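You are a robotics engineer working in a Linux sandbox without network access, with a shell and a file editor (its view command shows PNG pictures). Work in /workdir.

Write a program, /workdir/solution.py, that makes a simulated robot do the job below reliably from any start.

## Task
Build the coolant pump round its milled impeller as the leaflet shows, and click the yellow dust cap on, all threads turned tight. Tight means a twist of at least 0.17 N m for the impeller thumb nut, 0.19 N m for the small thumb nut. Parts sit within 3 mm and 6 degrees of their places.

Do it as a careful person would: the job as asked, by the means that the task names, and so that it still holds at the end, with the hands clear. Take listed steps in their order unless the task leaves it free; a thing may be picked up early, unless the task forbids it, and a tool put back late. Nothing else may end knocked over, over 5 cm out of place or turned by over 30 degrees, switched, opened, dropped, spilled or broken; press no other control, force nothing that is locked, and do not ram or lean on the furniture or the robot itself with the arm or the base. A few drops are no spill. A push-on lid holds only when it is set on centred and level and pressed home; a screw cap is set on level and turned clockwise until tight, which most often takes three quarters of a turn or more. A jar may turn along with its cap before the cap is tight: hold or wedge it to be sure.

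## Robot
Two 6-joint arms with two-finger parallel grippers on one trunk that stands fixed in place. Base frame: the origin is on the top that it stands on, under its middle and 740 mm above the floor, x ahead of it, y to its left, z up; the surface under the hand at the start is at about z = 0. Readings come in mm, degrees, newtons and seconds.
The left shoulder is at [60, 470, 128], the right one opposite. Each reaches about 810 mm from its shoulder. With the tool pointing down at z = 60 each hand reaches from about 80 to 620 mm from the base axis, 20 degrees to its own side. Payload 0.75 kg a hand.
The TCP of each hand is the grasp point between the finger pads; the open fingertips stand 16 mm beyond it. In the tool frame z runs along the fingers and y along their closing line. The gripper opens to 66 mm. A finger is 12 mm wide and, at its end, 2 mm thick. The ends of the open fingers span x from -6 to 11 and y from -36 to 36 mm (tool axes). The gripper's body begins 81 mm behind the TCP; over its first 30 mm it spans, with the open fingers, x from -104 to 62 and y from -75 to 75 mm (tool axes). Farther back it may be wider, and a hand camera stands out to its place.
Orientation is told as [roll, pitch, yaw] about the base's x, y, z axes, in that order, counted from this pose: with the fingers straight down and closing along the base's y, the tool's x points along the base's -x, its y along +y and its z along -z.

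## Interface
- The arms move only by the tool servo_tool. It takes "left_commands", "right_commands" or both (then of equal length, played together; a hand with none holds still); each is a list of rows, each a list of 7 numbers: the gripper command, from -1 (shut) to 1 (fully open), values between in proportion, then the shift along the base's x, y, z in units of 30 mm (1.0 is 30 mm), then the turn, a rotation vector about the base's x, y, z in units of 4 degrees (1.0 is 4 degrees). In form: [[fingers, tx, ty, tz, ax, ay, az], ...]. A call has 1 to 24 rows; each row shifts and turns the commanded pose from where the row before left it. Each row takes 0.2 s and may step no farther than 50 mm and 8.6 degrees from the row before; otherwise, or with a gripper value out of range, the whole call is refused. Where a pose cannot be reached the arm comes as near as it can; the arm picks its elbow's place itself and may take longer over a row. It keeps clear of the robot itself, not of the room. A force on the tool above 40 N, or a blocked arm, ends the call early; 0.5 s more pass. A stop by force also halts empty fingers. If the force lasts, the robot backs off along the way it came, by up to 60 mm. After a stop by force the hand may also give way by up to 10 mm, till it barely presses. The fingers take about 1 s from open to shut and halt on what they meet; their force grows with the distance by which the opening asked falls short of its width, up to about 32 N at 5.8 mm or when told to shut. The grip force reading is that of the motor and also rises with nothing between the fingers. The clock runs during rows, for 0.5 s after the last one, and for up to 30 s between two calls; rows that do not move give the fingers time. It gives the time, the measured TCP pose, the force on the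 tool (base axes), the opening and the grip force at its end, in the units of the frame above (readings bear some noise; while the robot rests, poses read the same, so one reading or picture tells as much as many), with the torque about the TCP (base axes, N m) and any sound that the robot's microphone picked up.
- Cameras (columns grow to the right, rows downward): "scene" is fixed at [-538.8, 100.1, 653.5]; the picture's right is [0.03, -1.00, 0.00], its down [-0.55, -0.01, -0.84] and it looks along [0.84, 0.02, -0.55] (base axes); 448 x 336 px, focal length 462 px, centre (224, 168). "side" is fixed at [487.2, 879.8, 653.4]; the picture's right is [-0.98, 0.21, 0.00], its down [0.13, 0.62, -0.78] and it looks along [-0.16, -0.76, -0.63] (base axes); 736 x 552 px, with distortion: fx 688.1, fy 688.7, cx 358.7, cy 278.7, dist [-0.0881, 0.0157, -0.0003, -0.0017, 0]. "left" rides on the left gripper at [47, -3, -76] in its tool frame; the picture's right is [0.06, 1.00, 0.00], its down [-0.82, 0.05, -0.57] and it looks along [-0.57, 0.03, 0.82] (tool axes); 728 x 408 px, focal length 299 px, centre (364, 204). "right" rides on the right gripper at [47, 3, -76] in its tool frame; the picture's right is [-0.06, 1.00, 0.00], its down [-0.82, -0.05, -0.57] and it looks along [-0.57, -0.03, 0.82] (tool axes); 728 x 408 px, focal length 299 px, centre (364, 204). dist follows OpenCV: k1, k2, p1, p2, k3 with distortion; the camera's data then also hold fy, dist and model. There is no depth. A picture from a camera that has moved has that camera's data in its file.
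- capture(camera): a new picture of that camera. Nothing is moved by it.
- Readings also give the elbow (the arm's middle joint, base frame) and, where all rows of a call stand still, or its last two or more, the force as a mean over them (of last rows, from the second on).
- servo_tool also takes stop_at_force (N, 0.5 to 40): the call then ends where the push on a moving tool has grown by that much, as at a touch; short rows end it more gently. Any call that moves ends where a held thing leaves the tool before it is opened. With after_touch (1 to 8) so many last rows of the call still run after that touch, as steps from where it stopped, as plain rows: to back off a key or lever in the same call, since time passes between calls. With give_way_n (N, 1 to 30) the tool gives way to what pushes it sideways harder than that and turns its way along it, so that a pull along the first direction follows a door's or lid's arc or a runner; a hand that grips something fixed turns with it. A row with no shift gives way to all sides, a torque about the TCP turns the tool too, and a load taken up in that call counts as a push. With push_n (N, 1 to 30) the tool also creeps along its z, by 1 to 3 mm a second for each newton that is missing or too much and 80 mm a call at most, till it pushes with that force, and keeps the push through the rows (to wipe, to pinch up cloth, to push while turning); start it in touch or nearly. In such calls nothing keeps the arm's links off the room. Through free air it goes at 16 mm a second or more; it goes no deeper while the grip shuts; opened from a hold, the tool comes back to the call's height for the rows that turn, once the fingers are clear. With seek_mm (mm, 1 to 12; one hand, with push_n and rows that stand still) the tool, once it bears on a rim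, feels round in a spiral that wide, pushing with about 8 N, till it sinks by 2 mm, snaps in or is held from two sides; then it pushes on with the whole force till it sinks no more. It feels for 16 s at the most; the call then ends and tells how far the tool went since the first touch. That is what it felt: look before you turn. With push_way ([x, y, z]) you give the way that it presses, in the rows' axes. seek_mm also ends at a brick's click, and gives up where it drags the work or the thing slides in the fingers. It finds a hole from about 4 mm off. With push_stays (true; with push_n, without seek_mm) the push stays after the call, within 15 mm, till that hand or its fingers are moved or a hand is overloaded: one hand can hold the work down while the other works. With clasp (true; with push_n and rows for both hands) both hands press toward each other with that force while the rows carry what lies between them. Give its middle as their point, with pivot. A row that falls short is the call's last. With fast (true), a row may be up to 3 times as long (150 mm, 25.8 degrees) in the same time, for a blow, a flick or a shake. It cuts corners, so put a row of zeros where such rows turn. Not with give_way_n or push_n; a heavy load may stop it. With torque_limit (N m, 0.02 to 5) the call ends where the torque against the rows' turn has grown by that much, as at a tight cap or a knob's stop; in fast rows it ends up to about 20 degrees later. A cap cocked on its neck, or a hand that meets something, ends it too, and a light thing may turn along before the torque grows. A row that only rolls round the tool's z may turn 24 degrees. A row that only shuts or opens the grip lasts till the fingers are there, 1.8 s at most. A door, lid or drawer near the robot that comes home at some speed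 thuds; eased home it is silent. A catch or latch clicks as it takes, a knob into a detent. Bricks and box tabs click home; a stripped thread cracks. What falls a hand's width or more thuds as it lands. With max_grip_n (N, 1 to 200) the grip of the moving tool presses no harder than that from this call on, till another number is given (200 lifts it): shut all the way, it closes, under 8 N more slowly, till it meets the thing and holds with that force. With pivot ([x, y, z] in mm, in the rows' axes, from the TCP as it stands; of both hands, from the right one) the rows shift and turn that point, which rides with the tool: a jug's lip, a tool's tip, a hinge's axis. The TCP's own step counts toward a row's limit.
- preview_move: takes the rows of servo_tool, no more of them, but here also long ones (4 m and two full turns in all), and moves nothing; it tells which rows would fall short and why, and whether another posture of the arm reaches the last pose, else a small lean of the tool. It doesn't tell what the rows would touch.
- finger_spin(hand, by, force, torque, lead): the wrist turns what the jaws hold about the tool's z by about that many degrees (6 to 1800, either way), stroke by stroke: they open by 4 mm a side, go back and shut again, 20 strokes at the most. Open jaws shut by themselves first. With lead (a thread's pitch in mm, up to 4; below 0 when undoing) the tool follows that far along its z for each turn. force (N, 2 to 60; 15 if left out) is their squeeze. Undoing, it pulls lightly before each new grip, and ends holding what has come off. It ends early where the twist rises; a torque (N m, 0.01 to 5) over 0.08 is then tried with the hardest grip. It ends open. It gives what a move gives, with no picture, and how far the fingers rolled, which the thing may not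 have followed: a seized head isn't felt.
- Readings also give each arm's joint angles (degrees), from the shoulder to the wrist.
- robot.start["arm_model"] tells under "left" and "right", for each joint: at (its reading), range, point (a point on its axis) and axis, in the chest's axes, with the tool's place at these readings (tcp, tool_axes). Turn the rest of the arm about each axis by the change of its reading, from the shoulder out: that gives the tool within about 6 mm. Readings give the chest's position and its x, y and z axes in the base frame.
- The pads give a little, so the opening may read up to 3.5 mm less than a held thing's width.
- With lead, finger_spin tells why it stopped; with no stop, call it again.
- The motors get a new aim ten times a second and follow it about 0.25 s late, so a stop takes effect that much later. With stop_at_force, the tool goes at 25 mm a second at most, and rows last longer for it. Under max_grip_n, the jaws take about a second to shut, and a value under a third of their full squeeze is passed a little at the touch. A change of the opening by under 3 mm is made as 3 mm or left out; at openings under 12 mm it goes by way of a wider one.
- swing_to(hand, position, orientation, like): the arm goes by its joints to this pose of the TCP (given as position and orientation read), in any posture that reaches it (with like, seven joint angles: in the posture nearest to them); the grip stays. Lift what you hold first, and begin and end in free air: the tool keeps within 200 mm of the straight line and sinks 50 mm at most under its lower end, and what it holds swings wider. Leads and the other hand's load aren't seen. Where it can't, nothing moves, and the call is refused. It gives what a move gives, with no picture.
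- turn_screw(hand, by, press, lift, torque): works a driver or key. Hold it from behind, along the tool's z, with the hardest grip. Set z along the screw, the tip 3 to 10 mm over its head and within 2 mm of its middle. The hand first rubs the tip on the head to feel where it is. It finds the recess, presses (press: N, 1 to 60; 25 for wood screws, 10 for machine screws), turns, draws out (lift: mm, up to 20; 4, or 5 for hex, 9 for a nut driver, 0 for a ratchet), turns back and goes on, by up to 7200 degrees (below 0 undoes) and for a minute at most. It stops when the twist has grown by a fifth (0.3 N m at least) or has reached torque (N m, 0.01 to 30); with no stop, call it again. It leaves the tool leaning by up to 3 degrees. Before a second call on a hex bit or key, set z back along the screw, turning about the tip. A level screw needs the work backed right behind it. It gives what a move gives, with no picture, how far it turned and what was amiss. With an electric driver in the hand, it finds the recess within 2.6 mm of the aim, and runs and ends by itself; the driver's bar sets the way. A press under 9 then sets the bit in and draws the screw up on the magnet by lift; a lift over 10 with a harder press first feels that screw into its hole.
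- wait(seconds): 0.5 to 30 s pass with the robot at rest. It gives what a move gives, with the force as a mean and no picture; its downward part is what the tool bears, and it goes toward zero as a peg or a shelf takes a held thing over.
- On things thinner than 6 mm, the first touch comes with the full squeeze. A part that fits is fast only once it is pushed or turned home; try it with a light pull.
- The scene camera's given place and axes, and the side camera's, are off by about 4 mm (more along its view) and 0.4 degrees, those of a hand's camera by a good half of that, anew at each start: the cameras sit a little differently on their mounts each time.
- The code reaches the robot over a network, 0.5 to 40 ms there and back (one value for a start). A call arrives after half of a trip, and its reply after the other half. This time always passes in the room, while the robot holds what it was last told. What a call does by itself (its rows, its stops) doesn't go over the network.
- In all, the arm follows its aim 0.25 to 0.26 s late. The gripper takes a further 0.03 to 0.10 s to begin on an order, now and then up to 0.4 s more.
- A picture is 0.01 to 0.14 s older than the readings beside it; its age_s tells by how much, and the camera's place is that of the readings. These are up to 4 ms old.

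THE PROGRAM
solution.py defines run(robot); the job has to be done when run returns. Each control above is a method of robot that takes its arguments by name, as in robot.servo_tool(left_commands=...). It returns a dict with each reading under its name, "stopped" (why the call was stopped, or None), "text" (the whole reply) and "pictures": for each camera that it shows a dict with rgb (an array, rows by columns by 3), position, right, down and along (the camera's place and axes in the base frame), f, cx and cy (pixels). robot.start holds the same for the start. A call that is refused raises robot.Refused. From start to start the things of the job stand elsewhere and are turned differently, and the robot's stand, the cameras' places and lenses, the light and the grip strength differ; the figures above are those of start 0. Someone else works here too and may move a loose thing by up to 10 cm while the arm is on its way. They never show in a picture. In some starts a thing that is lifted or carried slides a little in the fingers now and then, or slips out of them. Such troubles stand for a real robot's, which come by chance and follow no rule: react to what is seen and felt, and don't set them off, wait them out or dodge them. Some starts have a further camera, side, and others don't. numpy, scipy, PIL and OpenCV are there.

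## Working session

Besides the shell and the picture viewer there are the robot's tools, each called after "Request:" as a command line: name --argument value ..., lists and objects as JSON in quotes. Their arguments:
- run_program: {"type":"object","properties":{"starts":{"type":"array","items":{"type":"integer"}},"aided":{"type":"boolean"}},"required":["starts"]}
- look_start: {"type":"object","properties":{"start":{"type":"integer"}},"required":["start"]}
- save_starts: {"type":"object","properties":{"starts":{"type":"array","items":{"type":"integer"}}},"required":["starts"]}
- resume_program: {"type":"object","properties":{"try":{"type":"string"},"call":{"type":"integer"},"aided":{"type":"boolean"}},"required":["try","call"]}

Start 0 reads:
time: 0.0
left_position: [301.1, 187.4, 255.5]
left_orientation: [0.5, 0.3, 0.0]
left_ft_force: [-0.7, 0.0, 0.2]
left_wrist_torque: [-0.01, -0.01, 0.02]
left_width: 66.1
left_grasp_force: 0.0
left_joint angles: [49.5, 3.0, 0.0, 81.2, 0.0, 96.4, 49.4]
left_elbow: [108.9, 413.0, 424.9]
right_position: [338.7, -104.3, 253.9]
right_orientation: [-0.5, 0.4, 0.1]
right_ft_force: [2.0, 0.9, -0.2]
right_wrist_torque: [-0.05, 0.01, -0.01]
right_width: 66.1
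right_grasp_force: 0.1
right_joint angles: [52.7, 22.8, 0.0, 53.4, 0.1, 104.6, 52.6]
right_elbow: [164.1, -334.1, 382.0]
chest position: [0.2, -0.1, 128.1]
chest axes: [[1.0, 0.0, 0.0], [0.0, 1.0, 0.0], [0.0, 0.0, 1.0]]
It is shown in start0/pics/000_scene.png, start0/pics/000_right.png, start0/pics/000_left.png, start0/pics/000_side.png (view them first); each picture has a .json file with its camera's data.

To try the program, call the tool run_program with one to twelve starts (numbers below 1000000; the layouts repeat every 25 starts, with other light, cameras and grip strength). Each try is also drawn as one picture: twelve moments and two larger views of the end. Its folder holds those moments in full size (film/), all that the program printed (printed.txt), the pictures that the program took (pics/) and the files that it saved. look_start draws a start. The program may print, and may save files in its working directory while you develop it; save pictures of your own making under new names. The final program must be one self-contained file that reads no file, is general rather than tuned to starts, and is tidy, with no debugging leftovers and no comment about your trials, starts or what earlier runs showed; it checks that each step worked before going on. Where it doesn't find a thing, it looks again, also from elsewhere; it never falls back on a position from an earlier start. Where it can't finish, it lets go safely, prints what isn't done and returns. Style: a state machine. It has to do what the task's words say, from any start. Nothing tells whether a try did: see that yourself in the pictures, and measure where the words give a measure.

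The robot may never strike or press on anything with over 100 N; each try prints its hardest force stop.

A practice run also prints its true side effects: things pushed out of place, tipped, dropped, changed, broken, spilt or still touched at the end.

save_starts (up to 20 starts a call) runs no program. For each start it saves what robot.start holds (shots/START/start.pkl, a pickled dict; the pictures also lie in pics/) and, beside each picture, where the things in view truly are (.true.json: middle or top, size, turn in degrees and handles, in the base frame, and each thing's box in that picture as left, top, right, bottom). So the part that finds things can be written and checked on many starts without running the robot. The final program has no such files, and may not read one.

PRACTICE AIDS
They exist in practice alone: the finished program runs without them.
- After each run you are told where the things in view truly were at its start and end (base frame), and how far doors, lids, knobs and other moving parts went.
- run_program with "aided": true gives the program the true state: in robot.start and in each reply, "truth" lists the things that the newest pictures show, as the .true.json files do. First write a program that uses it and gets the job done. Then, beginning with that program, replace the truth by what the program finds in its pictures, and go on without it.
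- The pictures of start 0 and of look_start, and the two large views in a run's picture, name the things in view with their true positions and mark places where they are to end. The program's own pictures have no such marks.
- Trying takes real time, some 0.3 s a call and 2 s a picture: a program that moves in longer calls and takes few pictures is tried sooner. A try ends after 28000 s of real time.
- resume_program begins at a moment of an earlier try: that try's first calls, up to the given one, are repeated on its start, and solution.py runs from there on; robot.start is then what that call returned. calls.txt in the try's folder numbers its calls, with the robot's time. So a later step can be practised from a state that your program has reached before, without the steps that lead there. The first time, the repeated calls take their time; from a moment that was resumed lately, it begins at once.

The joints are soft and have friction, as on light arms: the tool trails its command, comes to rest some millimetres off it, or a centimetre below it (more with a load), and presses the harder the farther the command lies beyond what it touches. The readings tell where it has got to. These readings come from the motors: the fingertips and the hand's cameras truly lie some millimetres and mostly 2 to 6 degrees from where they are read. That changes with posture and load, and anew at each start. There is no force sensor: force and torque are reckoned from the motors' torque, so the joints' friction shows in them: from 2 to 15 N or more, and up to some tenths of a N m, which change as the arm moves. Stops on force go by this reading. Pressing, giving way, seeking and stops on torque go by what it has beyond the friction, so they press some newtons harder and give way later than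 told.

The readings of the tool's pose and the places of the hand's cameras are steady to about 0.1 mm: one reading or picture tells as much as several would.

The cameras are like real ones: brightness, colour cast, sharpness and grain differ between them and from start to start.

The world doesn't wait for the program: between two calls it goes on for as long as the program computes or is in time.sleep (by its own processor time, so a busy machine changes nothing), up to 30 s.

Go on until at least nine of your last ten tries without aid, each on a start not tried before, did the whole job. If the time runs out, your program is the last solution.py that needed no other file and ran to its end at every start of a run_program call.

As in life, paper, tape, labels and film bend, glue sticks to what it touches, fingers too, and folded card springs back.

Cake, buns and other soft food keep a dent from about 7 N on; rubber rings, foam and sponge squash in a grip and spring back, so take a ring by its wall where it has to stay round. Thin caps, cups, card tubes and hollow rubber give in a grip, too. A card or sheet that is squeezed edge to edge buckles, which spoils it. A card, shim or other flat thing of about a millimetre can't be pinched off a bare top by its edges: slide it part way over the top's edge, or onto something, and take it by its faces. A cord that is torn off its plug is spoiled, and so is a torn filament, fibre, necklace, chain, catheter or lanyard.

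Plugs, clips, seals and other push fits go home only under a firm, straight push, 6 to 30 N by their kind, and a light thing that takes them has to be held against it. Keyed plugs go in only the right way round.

```bash
cd /workdir; ls -laR . | head -50; cat start0/pics/*.json; nproc; python3 -V
```

```text
.:
total 16
drwxr-xr-x  4 agent agent 4096 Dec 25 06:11 .
drwxr-xr-x 22 root  root  4096 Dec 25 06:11 ..
drwxr-xr-x  2 agent agent 4096 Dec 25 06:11 pics
drwxr-xr-x  3 agent agent 4096 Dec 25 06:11 start0

./pics:
total 8
drwxr-xr-x 2 agent agent 4096 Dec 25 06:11 .
drwxr-xr-x 4 agent agent 4096 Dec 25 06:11 ..

./start0:
total 12
drwxr-xr-x 3 agent agent 4096 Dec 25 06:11 .
drwxr-xr-x 4 agent agent 4096 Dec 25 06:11 ..
drwxr-xr-x 2 agent agent 4096 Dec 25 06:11 pics

./start0/pics:
total 1792
drwxr-xr-x 2 agent agent   4096 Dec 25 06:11 .
drwxr-xr-x 3 agent agent   4096 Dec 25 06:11 ..
-rw-r--r-- 1 agent agent    195 Jan  1  1970 000_left.json
-rw-r--r-- 1 agent agent 423713 Jan  1  1970 000_left.png
-rw-r--r-- 1 agent agent    195 Jan  1  1970 000_right.json
-rw-r--r-- 1 agent agent 458906 Jan  1  1970 000_right.png
-rw-r--r-- 1 agent agent    194 Jan  1  1970 000_scene.json
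-rw-r--r-- 1 agent agent 279273 Jan  1  1970 000_scene.png
-rw-r--r-- 1 agent agent    274 Jan  1  1970 000_side.json
-rw-r--r-- 1 agent agent 635482 Jan  1  1970 000_side.png
{"position": [254.7, 184.8, 330.5], "right": [-0.0574, 0.9983, 0.0085], "down": [0.8204, 0.0423, 0.5703], "along": [0.5689, 0.0397, -0.8214], "f": 298.8, "cx": 364.0, "cy": 204.0, "age_s": 0.022}{"position": [292.0, -100.6, 330.9], "right": [0.06, 0.9981, -0.009], "down": [0.8211, -0.0443, 0.5691], "along": [0.5676, -0.0415, -0.8223], "f": 298.8, "cx": 364.0, "cy": 204.0, "age_s": 0.029}{"position": [-538.8, 100.1, 653.5], "right": [0.027, -0.9996, 0.0], "down": [-0.5454, -0.0147, -0.838], "along": [0.8377, 0.0226, -0.5456], "f": 461.6, "cx": 224.0, "cy": 168.0, "age_s": 0.048}{"position": [487.2, 879.8, 653.4], "right": [-0.978, 0.2087, 0.0], "down": [0.1317, 0.6173, -0.7756], "along": [-0.1619, -0.7586, -0.6312], "f": 688.1, "cx": 358.7, "cy": 278.7, "fy": 688.7, "dist": [-0.0881, 0.0157, -0.0003, -0.0017, 0], "model": "radial", "age_s": 0.073}2
Python 3.13.15
```

View /workdir/start0/pics/000_scene.png

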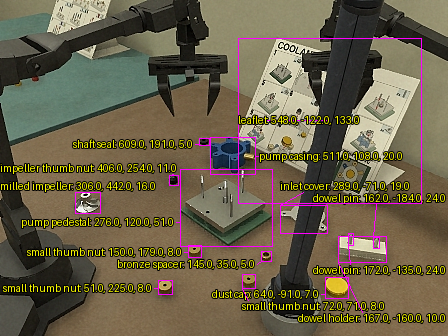

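View /workdir/start0/pics/000_right.png

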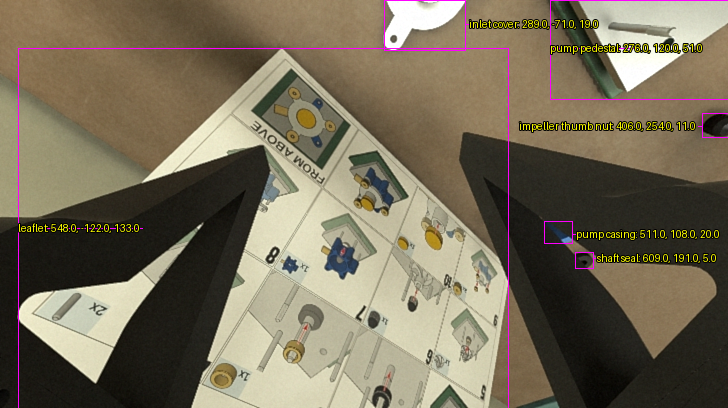

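View /workdir/start0/pics/000_left.png

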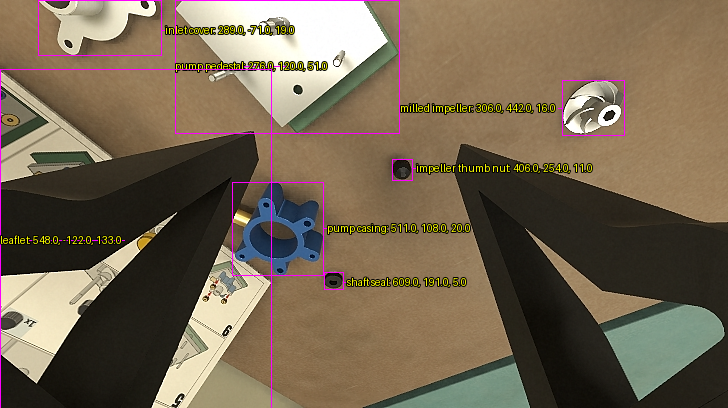

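View /workdir/start0/pics/000_side.png

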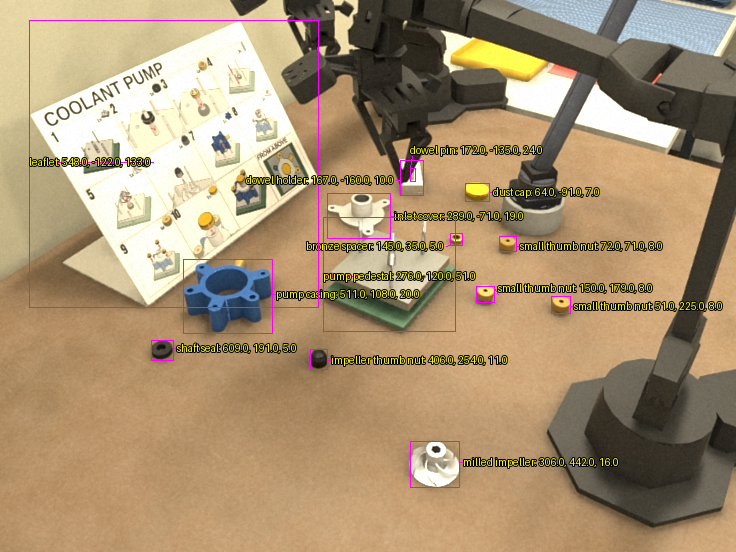

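Request:
save_starts --starts '[0,1,2,3,4,5,6,7,8,9,10,11,12]'

```text
shots/0: start.pkl, pics/000_scene.true.json, pics/000_right.true.json, pics/000_left.true.json, pics/000_side.true.json
shots/1: start.pkl, pics/000_scene.true.json, pics/000_right.true.json, pics/000_left.true.json, pics/000_side.true.json
shots/2: start.pkl, pics/000_scene.true.json, pics/000_right.true.json, pics/000_left.true.json, pics/000_side.true.json
shots/3: start.pkl, pics/000_scene.true.json, pics/000_right.true.json, pics/000_left.true.json, pics/000_side.true.json
shots/4: start.pkl, pics/000_scene.true.json, pics/000_right.true.json, pics/000_left.true.json, pics/000_side.true.json
shots/5: start.pkl, pics/000_scene.true.json, pics/000_right.true.json, pics/000_left.true.json, pics/000_side.true.json
shots/6: start.pkl, pics/000_scene.true.json, pics/000_right.true.json, pics/000_left.true.json, pics/000_side.true.json
shots/7: start.pkl, pics/000_scene.true.json, pics/000_right.true.json, pics/000_left.true.json, pics/000_side.true.json
shots/8: start.pkl, pics/000_scene.true.json, pics/000_right.true.json, pics/000_left.true.json, pics/000_side.true.json
shots/9: start.pkl, pics/000_scene.true.json, pics/000_right.true.json, pics/000_left.true.json, pics/000_side.true.json
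shots/10: start.pkl, pics/000_scene.true.json, pics/000_right.true.json, pics/000_left.true.json, pics/000_side.true.json
shots/11: start.pkl, pics/000_scene.true.json, pics/000_right.true.json, pics/000_left.true.json, pics/000_side.true.json
shots/12: start.pkl, pics/000_scene.true.json, pics/000_right.true.json, pics/000_left.true.json, pics/000_side.true.json
```

```bash
cd /workdir; ls -R shots | head -40; cat shots/0/pics/*side.true.json; pip list 2>/dev/null; free -g
```

```text
shots:
0
1
10
11
12
2
3
4
5
6
7
8
9

shots/0:
pics
start.pkl

shots/0/pics:
000_left.json
000_left.png
000_left.true.json
000_right.json
000_right.png
000_right.true.json
000_scene.json
000_scene.png
000_scene.true.json
000_side.json
000_side.png
000_side.true.json

shots/1:
pics
start.pkl

shots/1/pics:
000_left.json
000_left.png
{"time_s": 0.0, "things": [{"name": "shaft seal", "centre": [609.0, 191.0, 5.0], "size": [28.0, 28.0, 9.0], "yaw": 0.0, "tilt": 0, "foot_top_z": [0.0, 9.0], "box": [151, 340, 173, 360]}, {"name": "bronze spacer", "centre": [145.0, 35.0, 5.0], "size": [21.0, 21.0, 9.0], "yaw": -26.0, "tilt": 0, "foot_top_z": [0.0, 9.0], "box": [450, 233, 462, 245]}, {"name": "milled impeller", "centre": [306.0, 442.0, 16.0], "size": [56.0, 56.0, 31.0], "yaw": -29.0, "tilt": 0, "foot_top_z": [0.0, 31.0], "box": [410, 441, 459, 487]}, {"name": "dowel pin", "centre": [172.0, -135.0, 24.0], "size": [8.0, 8.0, 40.0], "yaw": -101.0, "tilt": 0, "foot_top_z": [4.0, 44.0], "box": [410, 168, 415, 181]}, {"name": "dowel pin", "centre": [162.0, -184.0, 24.0], "size": [8.0, 8.0, 40.0], "yaw": -101.0, "tilt": 0, "foot_top_z": [4.0, 44.0]}, {"name": "pump casing", "centre": [511.0, 108.0, 20.0], "size": [115.0, 124.0, 40.0], "yaw": -141.0, "tilt": 0, "foot_top_z": [0.0, 40.0], "box": [183, 259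, 272, 333]}, {"name": "inlet cover", "centre": [289.0, -71.0, 19.0], "size": [111.0, 100.0, 38.0], "yaw": -121.0, "tilt": 0, "foot_top_z": [0.0, 38.0], "box": [327, 193, 390, 238]}, {"name": "impeller thumb nut", "centre": [406.0, 254.0, 11.0], "size": [22.0, 22.0, 21.0], "yaw": -31.0, "tilt": 0, "foot_top_z": [0.0, 21.0], "box": [310, 349, 327, 369]}, {"name": "dust cap", "centre": [64.0, -91.0, 7.0], "size": [41.0, 41.0, 13.0], "yaw": 64.0, "tilt": 0, "foot_top_z": [0.0, 13.0], "box": [465, 183, 489, 201]}, {"name": "small thumb nut", "centre": [72.0, 71.0, 8.0], "size": [25.0, 25.0, 16.0], "yaw": 156.0, "tilt": 0, "foot_top_z": [0.0, 16.0], "box": [499, 236, 516, 251]}, {"name": "small thumb nut", "centre": [150.0, 179.0, 8.0], "size": [25.0, 25.0, 16.0], "yaw": -86.0, "tilt": 0, "foot_top_z": [0.0, 16.0], "box": [476, 286, 494, 302]}, {"name": "small thumb nut", "centre": [51.0, 225.0, 8.0], "size": [25.0, 25.0, 16.0], "yaw": 68.0, "tilt": 0, "foot_top_z": [0.0, 16.0], "box": [551, 296, 570, 313]}, {"name": "pump pedestal", "centre": [276.0, 120.0, 51.0], "size": [160.0, 136.0, 101.0], "yaw": -135.0, "tilt": 0, "foot_top_z": [0.0, 101.0], "box": [323, 217, 455, 331]}, {"name": "leaflet", "centre": [548.0, -122.0, 133.0], "size": [420.0, 193.0, 265.0], "yaw": -135.0, "tilt": 0, "foot_top_z": [0.0, 265.0], "box": [29, 20, 318, 307]}, {"name": "dowel holder", "centre": [167.0, -160.0, 10.0], "size": [90.0, 36.0, 20.0], "yaw": -101.0, "tilt": 0, "foot_top_z": [0.0, 20.0], "box": [400, 160, 423, 195]}]}               total        used        free      shared  buff/cache   available
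Mem:               3           0           3           0           0           3
Swap:              0           0           0
```

Request:
save_starts --starts '[13,14,15,16,17,18,19,20,21,22,23,24]'

```text
shots/13: start.pkl, pics/000_scene.true.json, pics/000_right.true.json, pics/000_left.true.json, pics/000_side.true.json
shots/14: start.pkl, pics/000_scene.true.json, pics/000_right.true.json, pics/000_left.true.json, pics/000_side.true.json
shots/15: start.pkl, pics/000_scene.true.json, pics/000_right.true.json, pics/000_left.true.json, pics/000_side.true.json
shots/16: start.pkl, pics/000_scene.true.json, pics/000_right.true.json, pics/000_left.true.json, pics/000_side.true.json
shots/17: start.pkl, pics/000_scene.true.json, pics/000_right.true.json, pics/000_left.true.json, pics/000_side.true.json
shots/18: start.pkl, pics/000_scene.true.json, pics/000_right.true.json, pics/000_left.true.json, pics/000_side.true.json
shots/19: start.pkl, pics/000_scene.true.json, pics/000_right.true.json, pics/000_left.true.json, pics/000_side.true.json
shots/20: start.pkl, pics/000_scene.true.json, pics/000_right.true.json, pics/000_left.true.json, pics/000_side.true.json
shots/21: start.pkl, pics/000_scene.true.json, pics/000_right.true.json, pics/000_left.true.json, pics/000_side.true.json
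shots/22: start.pkl, pics/000_scene.true.json, pics/000_right.true.json, pics/000_left.true.json, pics/000_side.true.json
shots/23: start.pkl, pics/000_scene.true.json, pics/000_right.true.json, pics/000_left.true.json, pics/000_side.true.json
shots/24: start.pkl, pics/000_scene.true.json, pics/000_right.true.json, pics/000_left.true.json, pics/000_side.true.json
```

```bash
cd /workdir; python3 -c "
import pickle
s=pickle.load(open('shots/0/start.pkl','rb'))
for k,v in s.items():
    if k=='pictures':
        for c,p in v.items(): print(c,{a:(b if a!='rgb' else b.shape) for a,b in p.items()})
    else: print(k,v)
import numpy,scipy,cv2,PIL
print(numpy.__version__,scipy.__version__,cv2.__version__,PIL.__version__)
"; python3 -c "import matplotlib"; python3 -c "import torch"; python3 -c "import sklearn"; which gcc g++ cc; lscpu | head -20
```

```text
stopped None
text time: 0.0
left_position: [301.1, 187.4, 255.5]
left_orientation: [0.5, 0.3, 0.0]
left_ft_force: [-0.7, 0.0, 0.2]
left_wrist_torque: [-0.01, -0.01, 0.02]
left_width: 66.1
left_grasp_force: 0.0
left_joint angles: [49.5, 3.0, 0.0, 81.2, 0.0, 96.4, 49.4]
left_elbow: [108.9, 413.0, 424.9]
right_position: [338.7, -104.3, 253.9]
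right_orientation: [-0.5, 0.4, 0.1]
right_ft_force: [2.0, 0.9, -0.2]
right_wrist_torque: [-0.05, 0.01, -0.01]
right_width: 66.1
right_grasp_force: 0.1
right_joint angles: [52.7, 22.8, 0.0, 53.4, 0.1, 104.6, 52.6]
right_elbow: [164.1, -334.1, 382.0]
chest position: [0.2, -0.1, 128.1]
chest axes: [[1.0, 0.0, 0.0], [0.0, 1.0, 0.0], [0.0, 0.0, 1.0]]
time 0.0
left_position [301.1, 187.4, 255.5]
left_orientation [0.5, 0.3, 0.0]
left_ft_force [-0.7, 0.0, 0.2]
left_wrist_torque [-0.01, -0.01, 0.02]
left_width 66.1
left_grasp_force 0.0
left_joint angles [49.5, 3.0, 0.0, 81.2, 0.0, 96.4, 49.4]
left_elbow [108.9, 413.0, 424.9]
right_position [338.7, -104.3, 253.9]
right_orientation [-0.5, 0.4, 0.1]
right_ft_force [2.0, 0.9, -0.2]
right_wrist_torque [-0.05, 0.01, -0.01]
right_width 66.1
right_grasp_force 0.1
right_joint angles [52.7, 22.8, 0.0, 53.4, 0.1, 104.6, 52.6]
right_elbow [164.1, -334.1, 382.0]
chest position [0.2, -0.1, 128.1]
chest axes [[1.0, 0.0, 0.0], [0.0, 1.0, 0.0], [0.0, 0.0, 1.0]]
scene {'position': array([-538.8,  100.1,  653.5]), 'right': array([ 0.027 , -0.9996,  0.    ]), 'down': array([-0.5454, -0.0147, -0.838 ]), 'along': array([ 0.8377,  0.0226, -0.5456]), 'f': 461.6, 'cx': 224.0, 'cy': 168.0, 'age_s': 0.048, 'rgb': (336, 448, 3)}
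right {'position': array([ 292. , -100.6,  330.9]), 'right': array([ 0.06  ,  0.9981, -0.009 ]), 'down': array([ 0.8211, -0.0443,  0.5691]), 'along': array([ 0.5676, -0.0415, -0.8223]), 'f': 298.8, 'cx': 364.0, 'cy': 204.0, 'age_s': 0.029, 'rgb': (408, 728, 3)}
left {'position': array([254.7, 184.8, 330.5]), 'right': array([-0.0574,  0.9983,  0.0085]), 'down': array([0.8204, 0.0423, 0.5703]), 'along': array([ 0.5689,  0.0397, -0.8214]), 'f': 298.8, 'cx': 364.0, 'cy': 204.0, 'age_s': 0.022, 'rgb': (408, 728, 3)}
side {'position': array([487.2, 879.8, 653.4]), 'right': array([-0.978 ,  0.2087,  0.    ]), 'down': array([ 0.1317,  0.6173, -0.7756]), 'along': array([-0.1619, -0.7586, -0.6312]), 'f': 688.1, 'cx': 358.7, 'cy': 278.7, 'fy': 688.7, 'dist': array([-0.0881,  0.0157, -0.0003, -0.0017,  0.    ]), 'model': 'radial', 'age_s': 0.073, 'rgb': (552, 736, 3)}
arm_model {'left': {'at': [49.53, 2.95, 0.0, 81.2, -0.01, 96.44, 49.45], 'range': [[-175.0, 175.0], [-104.0, 70.0], [0.0, 0.0], [2.0, 178.0], [-175.0, 175.0], [-105.0, 126.0], [-175.0, 175.0]], 'point': [[60.0, 470.0, -48.0], [60.0, 470.0, 0.0], [60.0, 470.0, 0.0], [108.6, 413.0, 296.6], [237.8, 261.6, 317.0], [302.3, 186.0, 327.2], [301.6, 186.8, 222.4]], 'axis': [[0.0, 0.0, -1.0], [0.7607, 0.6491, 0.0], [0.0, 0.0, 0.0], [0.7607, 0.6491, 0.0], [-0.6457, 0.7568, -0.1019], [0.7607, 0.6491, 0.0001], [0.0066, -0.0079, 0.9999]], 'slides': [False, False, False, False, False, False, False], 'tcp': [301.1, 187.5, 127.4], 'tool_axes': [[-1.0, 0.0006, 0.0058], [0.0006, 1.0, 0.0079], [-0.0058, 0.0079, -1.0]]}, 'right': {'at': [52.68, 22.76, 0.0, 53.38, 0.08, 104.56, 52.58], 'range': [[-175.0, 175.0], [-104.0, 70.0], [0.0, 0.0], [2.0, 178.0], [-175.0, 175.0], [-105.0, 126.0], [-175.0, 175.0]], 'point': [[60.0, -470.0, -48.0], [60.0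, -470.0, 0.0], [60.0, -470.0, 0.0], [163.7, -334.0, 253.6], [281.4, -179.6, 301.5], [340.2, -102.4, 325.5], [339.3, -103.3, 220.7]], 'axis': [[0.0, 0.0, 1.0], [-0.7953, 0.6063, 0.0], [0.0, 0.0, 0.0], [-0.7953, 0.6063, 0.0], [0.5886, 0.7721, 0.2395], [-0.7955, 0.606, 0.0014], [-0.0086, -0.0089, -0.9999]], 'slides': [False, False, False, False, False, False, False], 'tcp': [338.6, -104.2, 125.8], 'tool_axes': [[-1.0, -0.0012, 0.0078], [-0.0013, 1.0, -0.0089], [-0.0078, -0.0089, -0.9999]]}}
2.3.5 1.16.1 4.12.0 12.3.0Traceback (most recent call last):
  File "<string>", line 1, in <module>
    import matplotlib
ModuleNotFoundError: No module named 'matplotlib'
Traceback (most recent call last):
  File "<string>", line 1, in <module>
    import torch
ModuleNotFoundError: No module named 'torch'
Traceback (most recent call last):
  File "<string>", line 1, in <module>
    import sklearn
ModuleNotFoundError: No module named 'sklearn'
which: no gcc in (/usr/local/sbin:/usr/local/bin:/usr/sbin:/usr/bin:/sbin:/bin)
which: no g++ in (/usr/local/sbin:/usr/local/bin:/usr/sbin:/usr/bin:/sbin:/bin)
which: no cc in (/usr/local/sbin:/usr/local/bin:/usr/sbin:/usr/bin:/sbin:/bin)
bash: lscpu: command not found
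```

```bash
cd /workdir; mkdir -p tmp; cat > tmp/mont.py <<'E'
import sys,cv2,numpy as np,glob,os
def mont(files,out,cols,scale=1.0,labels=None):
    ims=[cv2.imread(f) if isinstance(f,str) else f for f in files]
    h=max(i.shape[0] for i in ims); w=max(i.shape[1] for i in ims)
    rows=(len(ims)+cols-1)//cols
    M=np.zeros((rows*h,cols*w,3),np.uint8)
    for k,i in enumerate(ims):
        i=i.copy()
        l=labels[k] if labels else (files[k][-28:] if isinstance(files[k],str) else str(k))
        cv2.putText(i,l,(3,12),cv2.FONT_HERSHEY_SIMPLEX,0.45,(0,0,255),1)
        M[k//cols*h:k//cols*h+i.shape[0],k%cols*w:k%cols*w+i.shape[1]]=i
    if scale!=1: M=cv2.resize(M,None,fx=scale,fy=scale,interpolation=cv2.INTER_AREA if scale<1 else cv2.INTER_CUBIC)
    cv2.imwrite(out,M)
if __name__=='__main__':
    mont(sys.argv[4:],sys.argv[1],int(sys.argv[2]),float(sys.argv[3]))
E
python3 tmp/mont.py tmp/a.png 4 1 $(for i in 0 1 2 3 4 5 6 7 8 9 10 11; do echo shots/$i/pics/000_scene.png; done)
python3 tmp/mont.py tmp/b.png 4 1 $(for i in $(seq 12 24); do echo shots/$i/pics/000_scene.png; done)
ls shots/*/pics/000_side.png
python3 - <<'E'
import json,glob
for s in range(25):
    T={}
    for f in glob.glob(f'shots/{s}/pics/*.true.json'):
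        for t in json.load(open(f))['things']:
            T[(t['name'],tuple(t['centre']))]=t
    print(s,'; '.join(f"{k[0].split()[-1] if 'thumb' not in k[0] else k[0][:3]} {k[1][0]:.0f},{k[1][1]:.0f}"+(f"@{t['yaw']:.0f}" if k[0].split()[-1] in('pedestal','casing','cover','leaflet','holder') else '') for k,t in sorted(T.items())))
S=set()
for s in range(25):
    for f in glob.glob(f'shots/{s}/pics/*.true.json'):
        for t in json.load(open(f))['things']:
            S.add((t['name'],tuple(t['size']),tuple(t['foot_top_z']),t['tilt'],tuple(t.keys())))
for x in sorted(S):print(x[:4])
E
```

```text
shots/0/pics/000_side.png
shots/1/pics/000_side.png
shots/10/pics/000_side.png
shots/11/pics/000_side.png
shots/12/pics/000_side.png
shots/13/pics/000_side.png
shots/14/pics/000_side.png
shots/15/pics/000_side.png
shots/16/pics/000_side.png
shots/17/pics/000_side.png
shots/18/pics/000_side.png
shots/19/pics/000_side.png
shots/2/pics/000_side.png
shots/20/pics/000_side.png
shots/21/pics/000_side.png
shots/22/pics/000_side.png
shots/23/pics/000_side.png
shots/24/pics/000_side.png
shots/3/pics/000_side.png
shots/4/pics/000_side.png
shots/5/pics/000_side.png
shots/6/pics/000_side.png
shots/7/pics/000_side.png
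shots/8/pics/000_side.png
shots/9/pics/000_side.png
0 spacer 145,35; holder 167,-160@-101; pin 162,-184; pin 172,-135; cap 64,-91; imp 406,254; cover 289,-71@-121; leaflet 548,-122@-135; impeller 306,442; casing 511,108@-141; pedestal 276,120@-135; seal 609,191; sma 51,225; sma 72,71; sma 150,179
1 spacer 364,406; pin 136,-144; pin 153,-97; cap 26,-174; imp 355,502; cover 77,216@-1; leaflet 497,-170@-137; impeller 409,349; casing 559,285@41; pedestal 276,120@-135; seal 285,310; sma 105,38; sma 229,-24; sma 357,16
2 spacer 348,338; holder -1,-185@-121; pin -14,-207; pin 12,-164; cap 119,-267; imp 266,198; cover 145,-86@-121; leaflet 583,-119@-134; impeller 281,312; casing 493,112@144; pedestal 276,49@-135; seal 190,165; sma 71,60; sma 136,72; sma 450,-59
3 spacer 399,24; holder 145,-115@-121; pin 133,-136; cap -44,-158; imp 387,313; cover 221,-250@48; leaflet 556,-76@-145; impeller 530,250; casing 424,174@-139; pedestal 276,50@-135; seal 318,396; sma 23,-218; sma 157,93; sma 166,-343
4 spacer 287,258; holder 43,-95@-140; pin 24,-111; pin 62,-79; cap 75,-182; imp 177,265; cover 210,-137@117; leaflet 572,-205@-136; impeller 587,138; casing 447,217@-64; pedestal 276,49@-135; seal 69,53; sma 122,2; sma 252,189; sma 273,-273
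5 spacer 302,204; pin 29,-111; pin 72,-86; cap -101,-232; imp 512,245; cover 218,-160@33; leaflet 587,-129@-141; impeller 567,344; casing 447,125@-148; seal 155,83; sma 130,-231; sma 150,147; sma 155,-367
6 spacer 217,213; pin -13,-156; pin 7,-110; cap -38,-356; imp 107,248; cover 204,-184@-54; leaflet 535,-145@-128; impeller 537,288; casing 388,387@165; pedestal 240,14@-135; seal 416,177; sma 42,-279; sma 206,144; sma 321,168
7 holder 71,-184@-143; pin 51,-199; pin 91,-169; cap -33,-104; imp 403,178; cover 272,-156@-140; leaflet 565,-203@-136; impeller 546,374; casing 501,86@-114; pedestal 276,49@-135; seal 388,271; sma -55,-204; sma 87,-268; sma 328,-62
8 spacer 508,402; holder 99,-174@-162; pin 76,-181; pin 123,-166; cap 0,-104; imp 418,295; cover 223,-95@121; leaflet 589,-112@-132; impeller 175,279; casing 502,153@9; pedestal 276,120@-135; seal 355,224; sma 41,101; sma 139,209; sma 345,21
9 spacer 264,401; pin 169,-115; pin 198,-75; cap 120,82; imp 592,230; cover 154,-261@146; leaflet 471,-145@-136; impeller 365,480; casing 415,213@47; pedestal 276,120@-135; seal 502,465; sma -131,-21; sma 166,-10; sma 225,242
10 spacer 424,258; holder 130,-228@-160; pin 107,-237; pin 154,-219; cap 117,-48; imp 311,224; cover 379,-124@-122; leaflet 599,-182@-137; impeller 358,331; casing 541,59@-51; pedestal 276,49@-135; seal 191,152; sma -45,-219; sma 139,109; sma 392,213
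11 spacer 315,475; holder 135,-30@-133; pin 118,-49; pin 152,-12; cap 106,86; imp 458,379; cover 383,-36@130; leaflet 625,-87@-136; impeller 600,254; casing 478,160@-128; pedestal 276,120@-135; seal 394,376; sma 4,-109; sma 191,-248; sma 202,24
12 spacer 282,366; holder 62,-117@-99; pin 57,-142; pin 66,-93; cap -41,-214; imp 437,-40; cover 196,-224@138; leaflet 547,-202@-138; impeller 364,246; casing 445,149@-136; pedestal 276,50@-135; seal 192,142; sma 101,194; sma 238,-113; sma 301,-120
13 spacer 389,345; holder 8,-161@-151; pin -14,-173; pin 30,-149; cap 59,-233; imp 596,247; cover 232,-125@-134; leaflet 551,-170@-143; impeller 321,223; casing 457,127@50; pedestal 276,49@-135; seal 493,287; sma 101,9; sma 184,-267; sma 355,-55
14 spacer 107,183; holder 2,-220@-100; pin -2,-245; pin 7,-196; cap 59,-332; imp 332,-151; cover 181,-279@166; leaflet 573,-198@-135; impeller 330,192; casing 436,81@-7; pedestal 205,-21@-135; seal 84,21; sma -106,-360; sma -89,-153; sma 236,247
15 spacer 35,118; holder 262,-258@-95; pin 260,-283; pin 264,-233; cap 333,-61; imp 134,320; cover 155,-1@-153; leaflet 665,138@-88; impeller 205,263; casing 462,273@-17; pedestal 310,80@-90; seal 330,329; sma 115,131; sma 407,-50; sma 409,-317
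16 spacer 185,268; holder 232,-275@-59; pin 219,-254; pin 245,-296; cap 381,-266; imp 514,439; cover 247,-102@75; leaflet 691,93@-90; impeller 82,170; casing 427,337@101; pedestal 310,80@-90; seal 194,32; sma 125,52; sma 411,-66; sma 483,166
17 spacer 268,282; holder 142,-148@-151; pin 121,-160; pin 164,-136; cap 158,16; imp 518,96; cover 268,-81@-42; leaflet 479,-179@-141; impeller 573,370; casing 161,321@31; pedestal 276,120@-135; seal 182,194; sma -66,-62; sma 41,-183; sma 58,-110
18 spacer 226,304; holder 10,-107@-128; pin -5,-127; pin 26,-88; cap 152,56; imp 409,218; cover 212,-52@61; leaflet 475,-148@-139; impeller 487,365; casing 401,501@69; pedestal 276,120@-135; seal 363,42; sma -104,57; sma 16,-183; sma 246,240
19 spacer 113,102; holder 13,-186@-114; pin 2,-208; pin 23,-163; cap 241,-196; imp 590,217; cover 154,-79@137; leaflet 570,-103@-138; impeller 382,285; casing 459,153@-157; pedestal 276,49@-135; seal 301,-84; sma 59,-101; sma 141,239; sma 278,197
20 spacer 426,332; holder 45,-121@-114; pin 35,-144; pin 55,-98; cap 112,-242; imp 364,8; cover 195,-28@-53; leaflet 434,-174@-146; impeller 505,385; casing 522,191@68; pedestal 276,120@-135; seal 345,263; sma 123,179; sma 155,-182; sma 279,274
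21 spacer 337,386; holder 64,-297@-139; pin 45,-313; pin 83,-280; cap -144,-142; imp 464,232; cover 181,-189@-46; leaflet 559,-198@-138; impeller 389,191; casing 477,35@-136; seal 124,95; sma -49,-347; sma 102,-27; sma 285,161
22 spacer 457,290; holder 70,-99@-153; pin 48,-111; pin 92,-88; cap 68,-281; imp 372,392; cover 227,-233@-110; leaflet 563,-190@-136; impeller 241,311; casing 392,189@-106; pedestal 276,50@-135; seal 527,224; sma -96,-89; sma 233,165; sma 290,-95
23 spacer 320,403; holder 232,-269@-75; pin 225,-245; pin 239,-294; cap 459,-45; imp 199,211; cover 287,-88@110; leaflet 690,71@-90; impeller 158,352; casing 434,262@-130; pedestal 310,80@-90; seal 446,422; sma 187,-15; sma 291,212; sma 383,-246
24 spacer 204,163; holder 322,-269@-77; pin 317,-244; pin 328,-293; cap 515,-312; imp 293,201; cover 293,-100@-11; leaflet 678,-47@-88; impeller 331,361; casing 526,267@-12; pedestal 310,80@-90; seal 200,88; sma 172,236; sma 448,157; sma 486,-149
('bronze spacer', (21.0, 21.0, 9.0), (0.0, 9.0), 0)
('bronze spacer', (21.0, 21.0, 9.0), (0.0, 9.0), 0)
('dowel holder', (90.0, 36.0, 20.0), (0.0, 20.0), 0)
('dowel holder', (90.0, 36.0, 20.0), (0.0, 20.0), 0)
('dowel pin', (8.0, 8.0, 40.0), (4.0, 44.0), 0)
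('dowel pin', (8.0, 8.0, 40.0), (4.0, 44.0), 0)
('dust cap', (41.0, 41.0, 13.0), (0.0, 13.0), 0)
('dust cap', (41.0, 41.0, 13.0), (0.0, 13.0), 0)
('impeller thumb nut', (22.0, 22.0, 21.0), (0.0, 21.0), 0)
('impeller thumb nut', (22.0, 22.0, 21.0), (0.0, 21.0), 0)
('inlet cover', (111.0, 100.0, 38.0), (0.0, 38.0), 0)
('inlet cover', (111.0, 100.0, 38.0), (0.0, 38.0), 0)
('leaflet', (420.0, 193.0, 265.0), (0.0, 265.0), 0)
('milled impeller', (56.0, 56.0, 31.0), (0.0, 31.0), 0)
('milled impeller', (56.0, 56.0, 31.0), (0.0, 31.0), 0)
('pump casing', (115.0, 124.0, 40.0), (0.0, 40.0), 0)
('pump casing', (115.0, 124.0, 40.0), (0.0, 40.0), 0)
('pump pedestal', (160.0, 136.0, 101.0), (0.0, 101.0), 0)
('pump pedestal', (160.0, 136.0, 101.0), (0.0, 101.0), 0)
('shaft seal', (28.0, 28.0, 9.0), (0.0, 9.0), 0)
('shaft seal', (28.0, 28.0, 9.0), (0.0, 9.0), 0)
('small thumb nut', (25.0, 25.0, 16.0), (0.0, 16.0), 0)
('small thumb nut', (25.0, 25.0, 16.0), (0.0, 16.0), 0)
```

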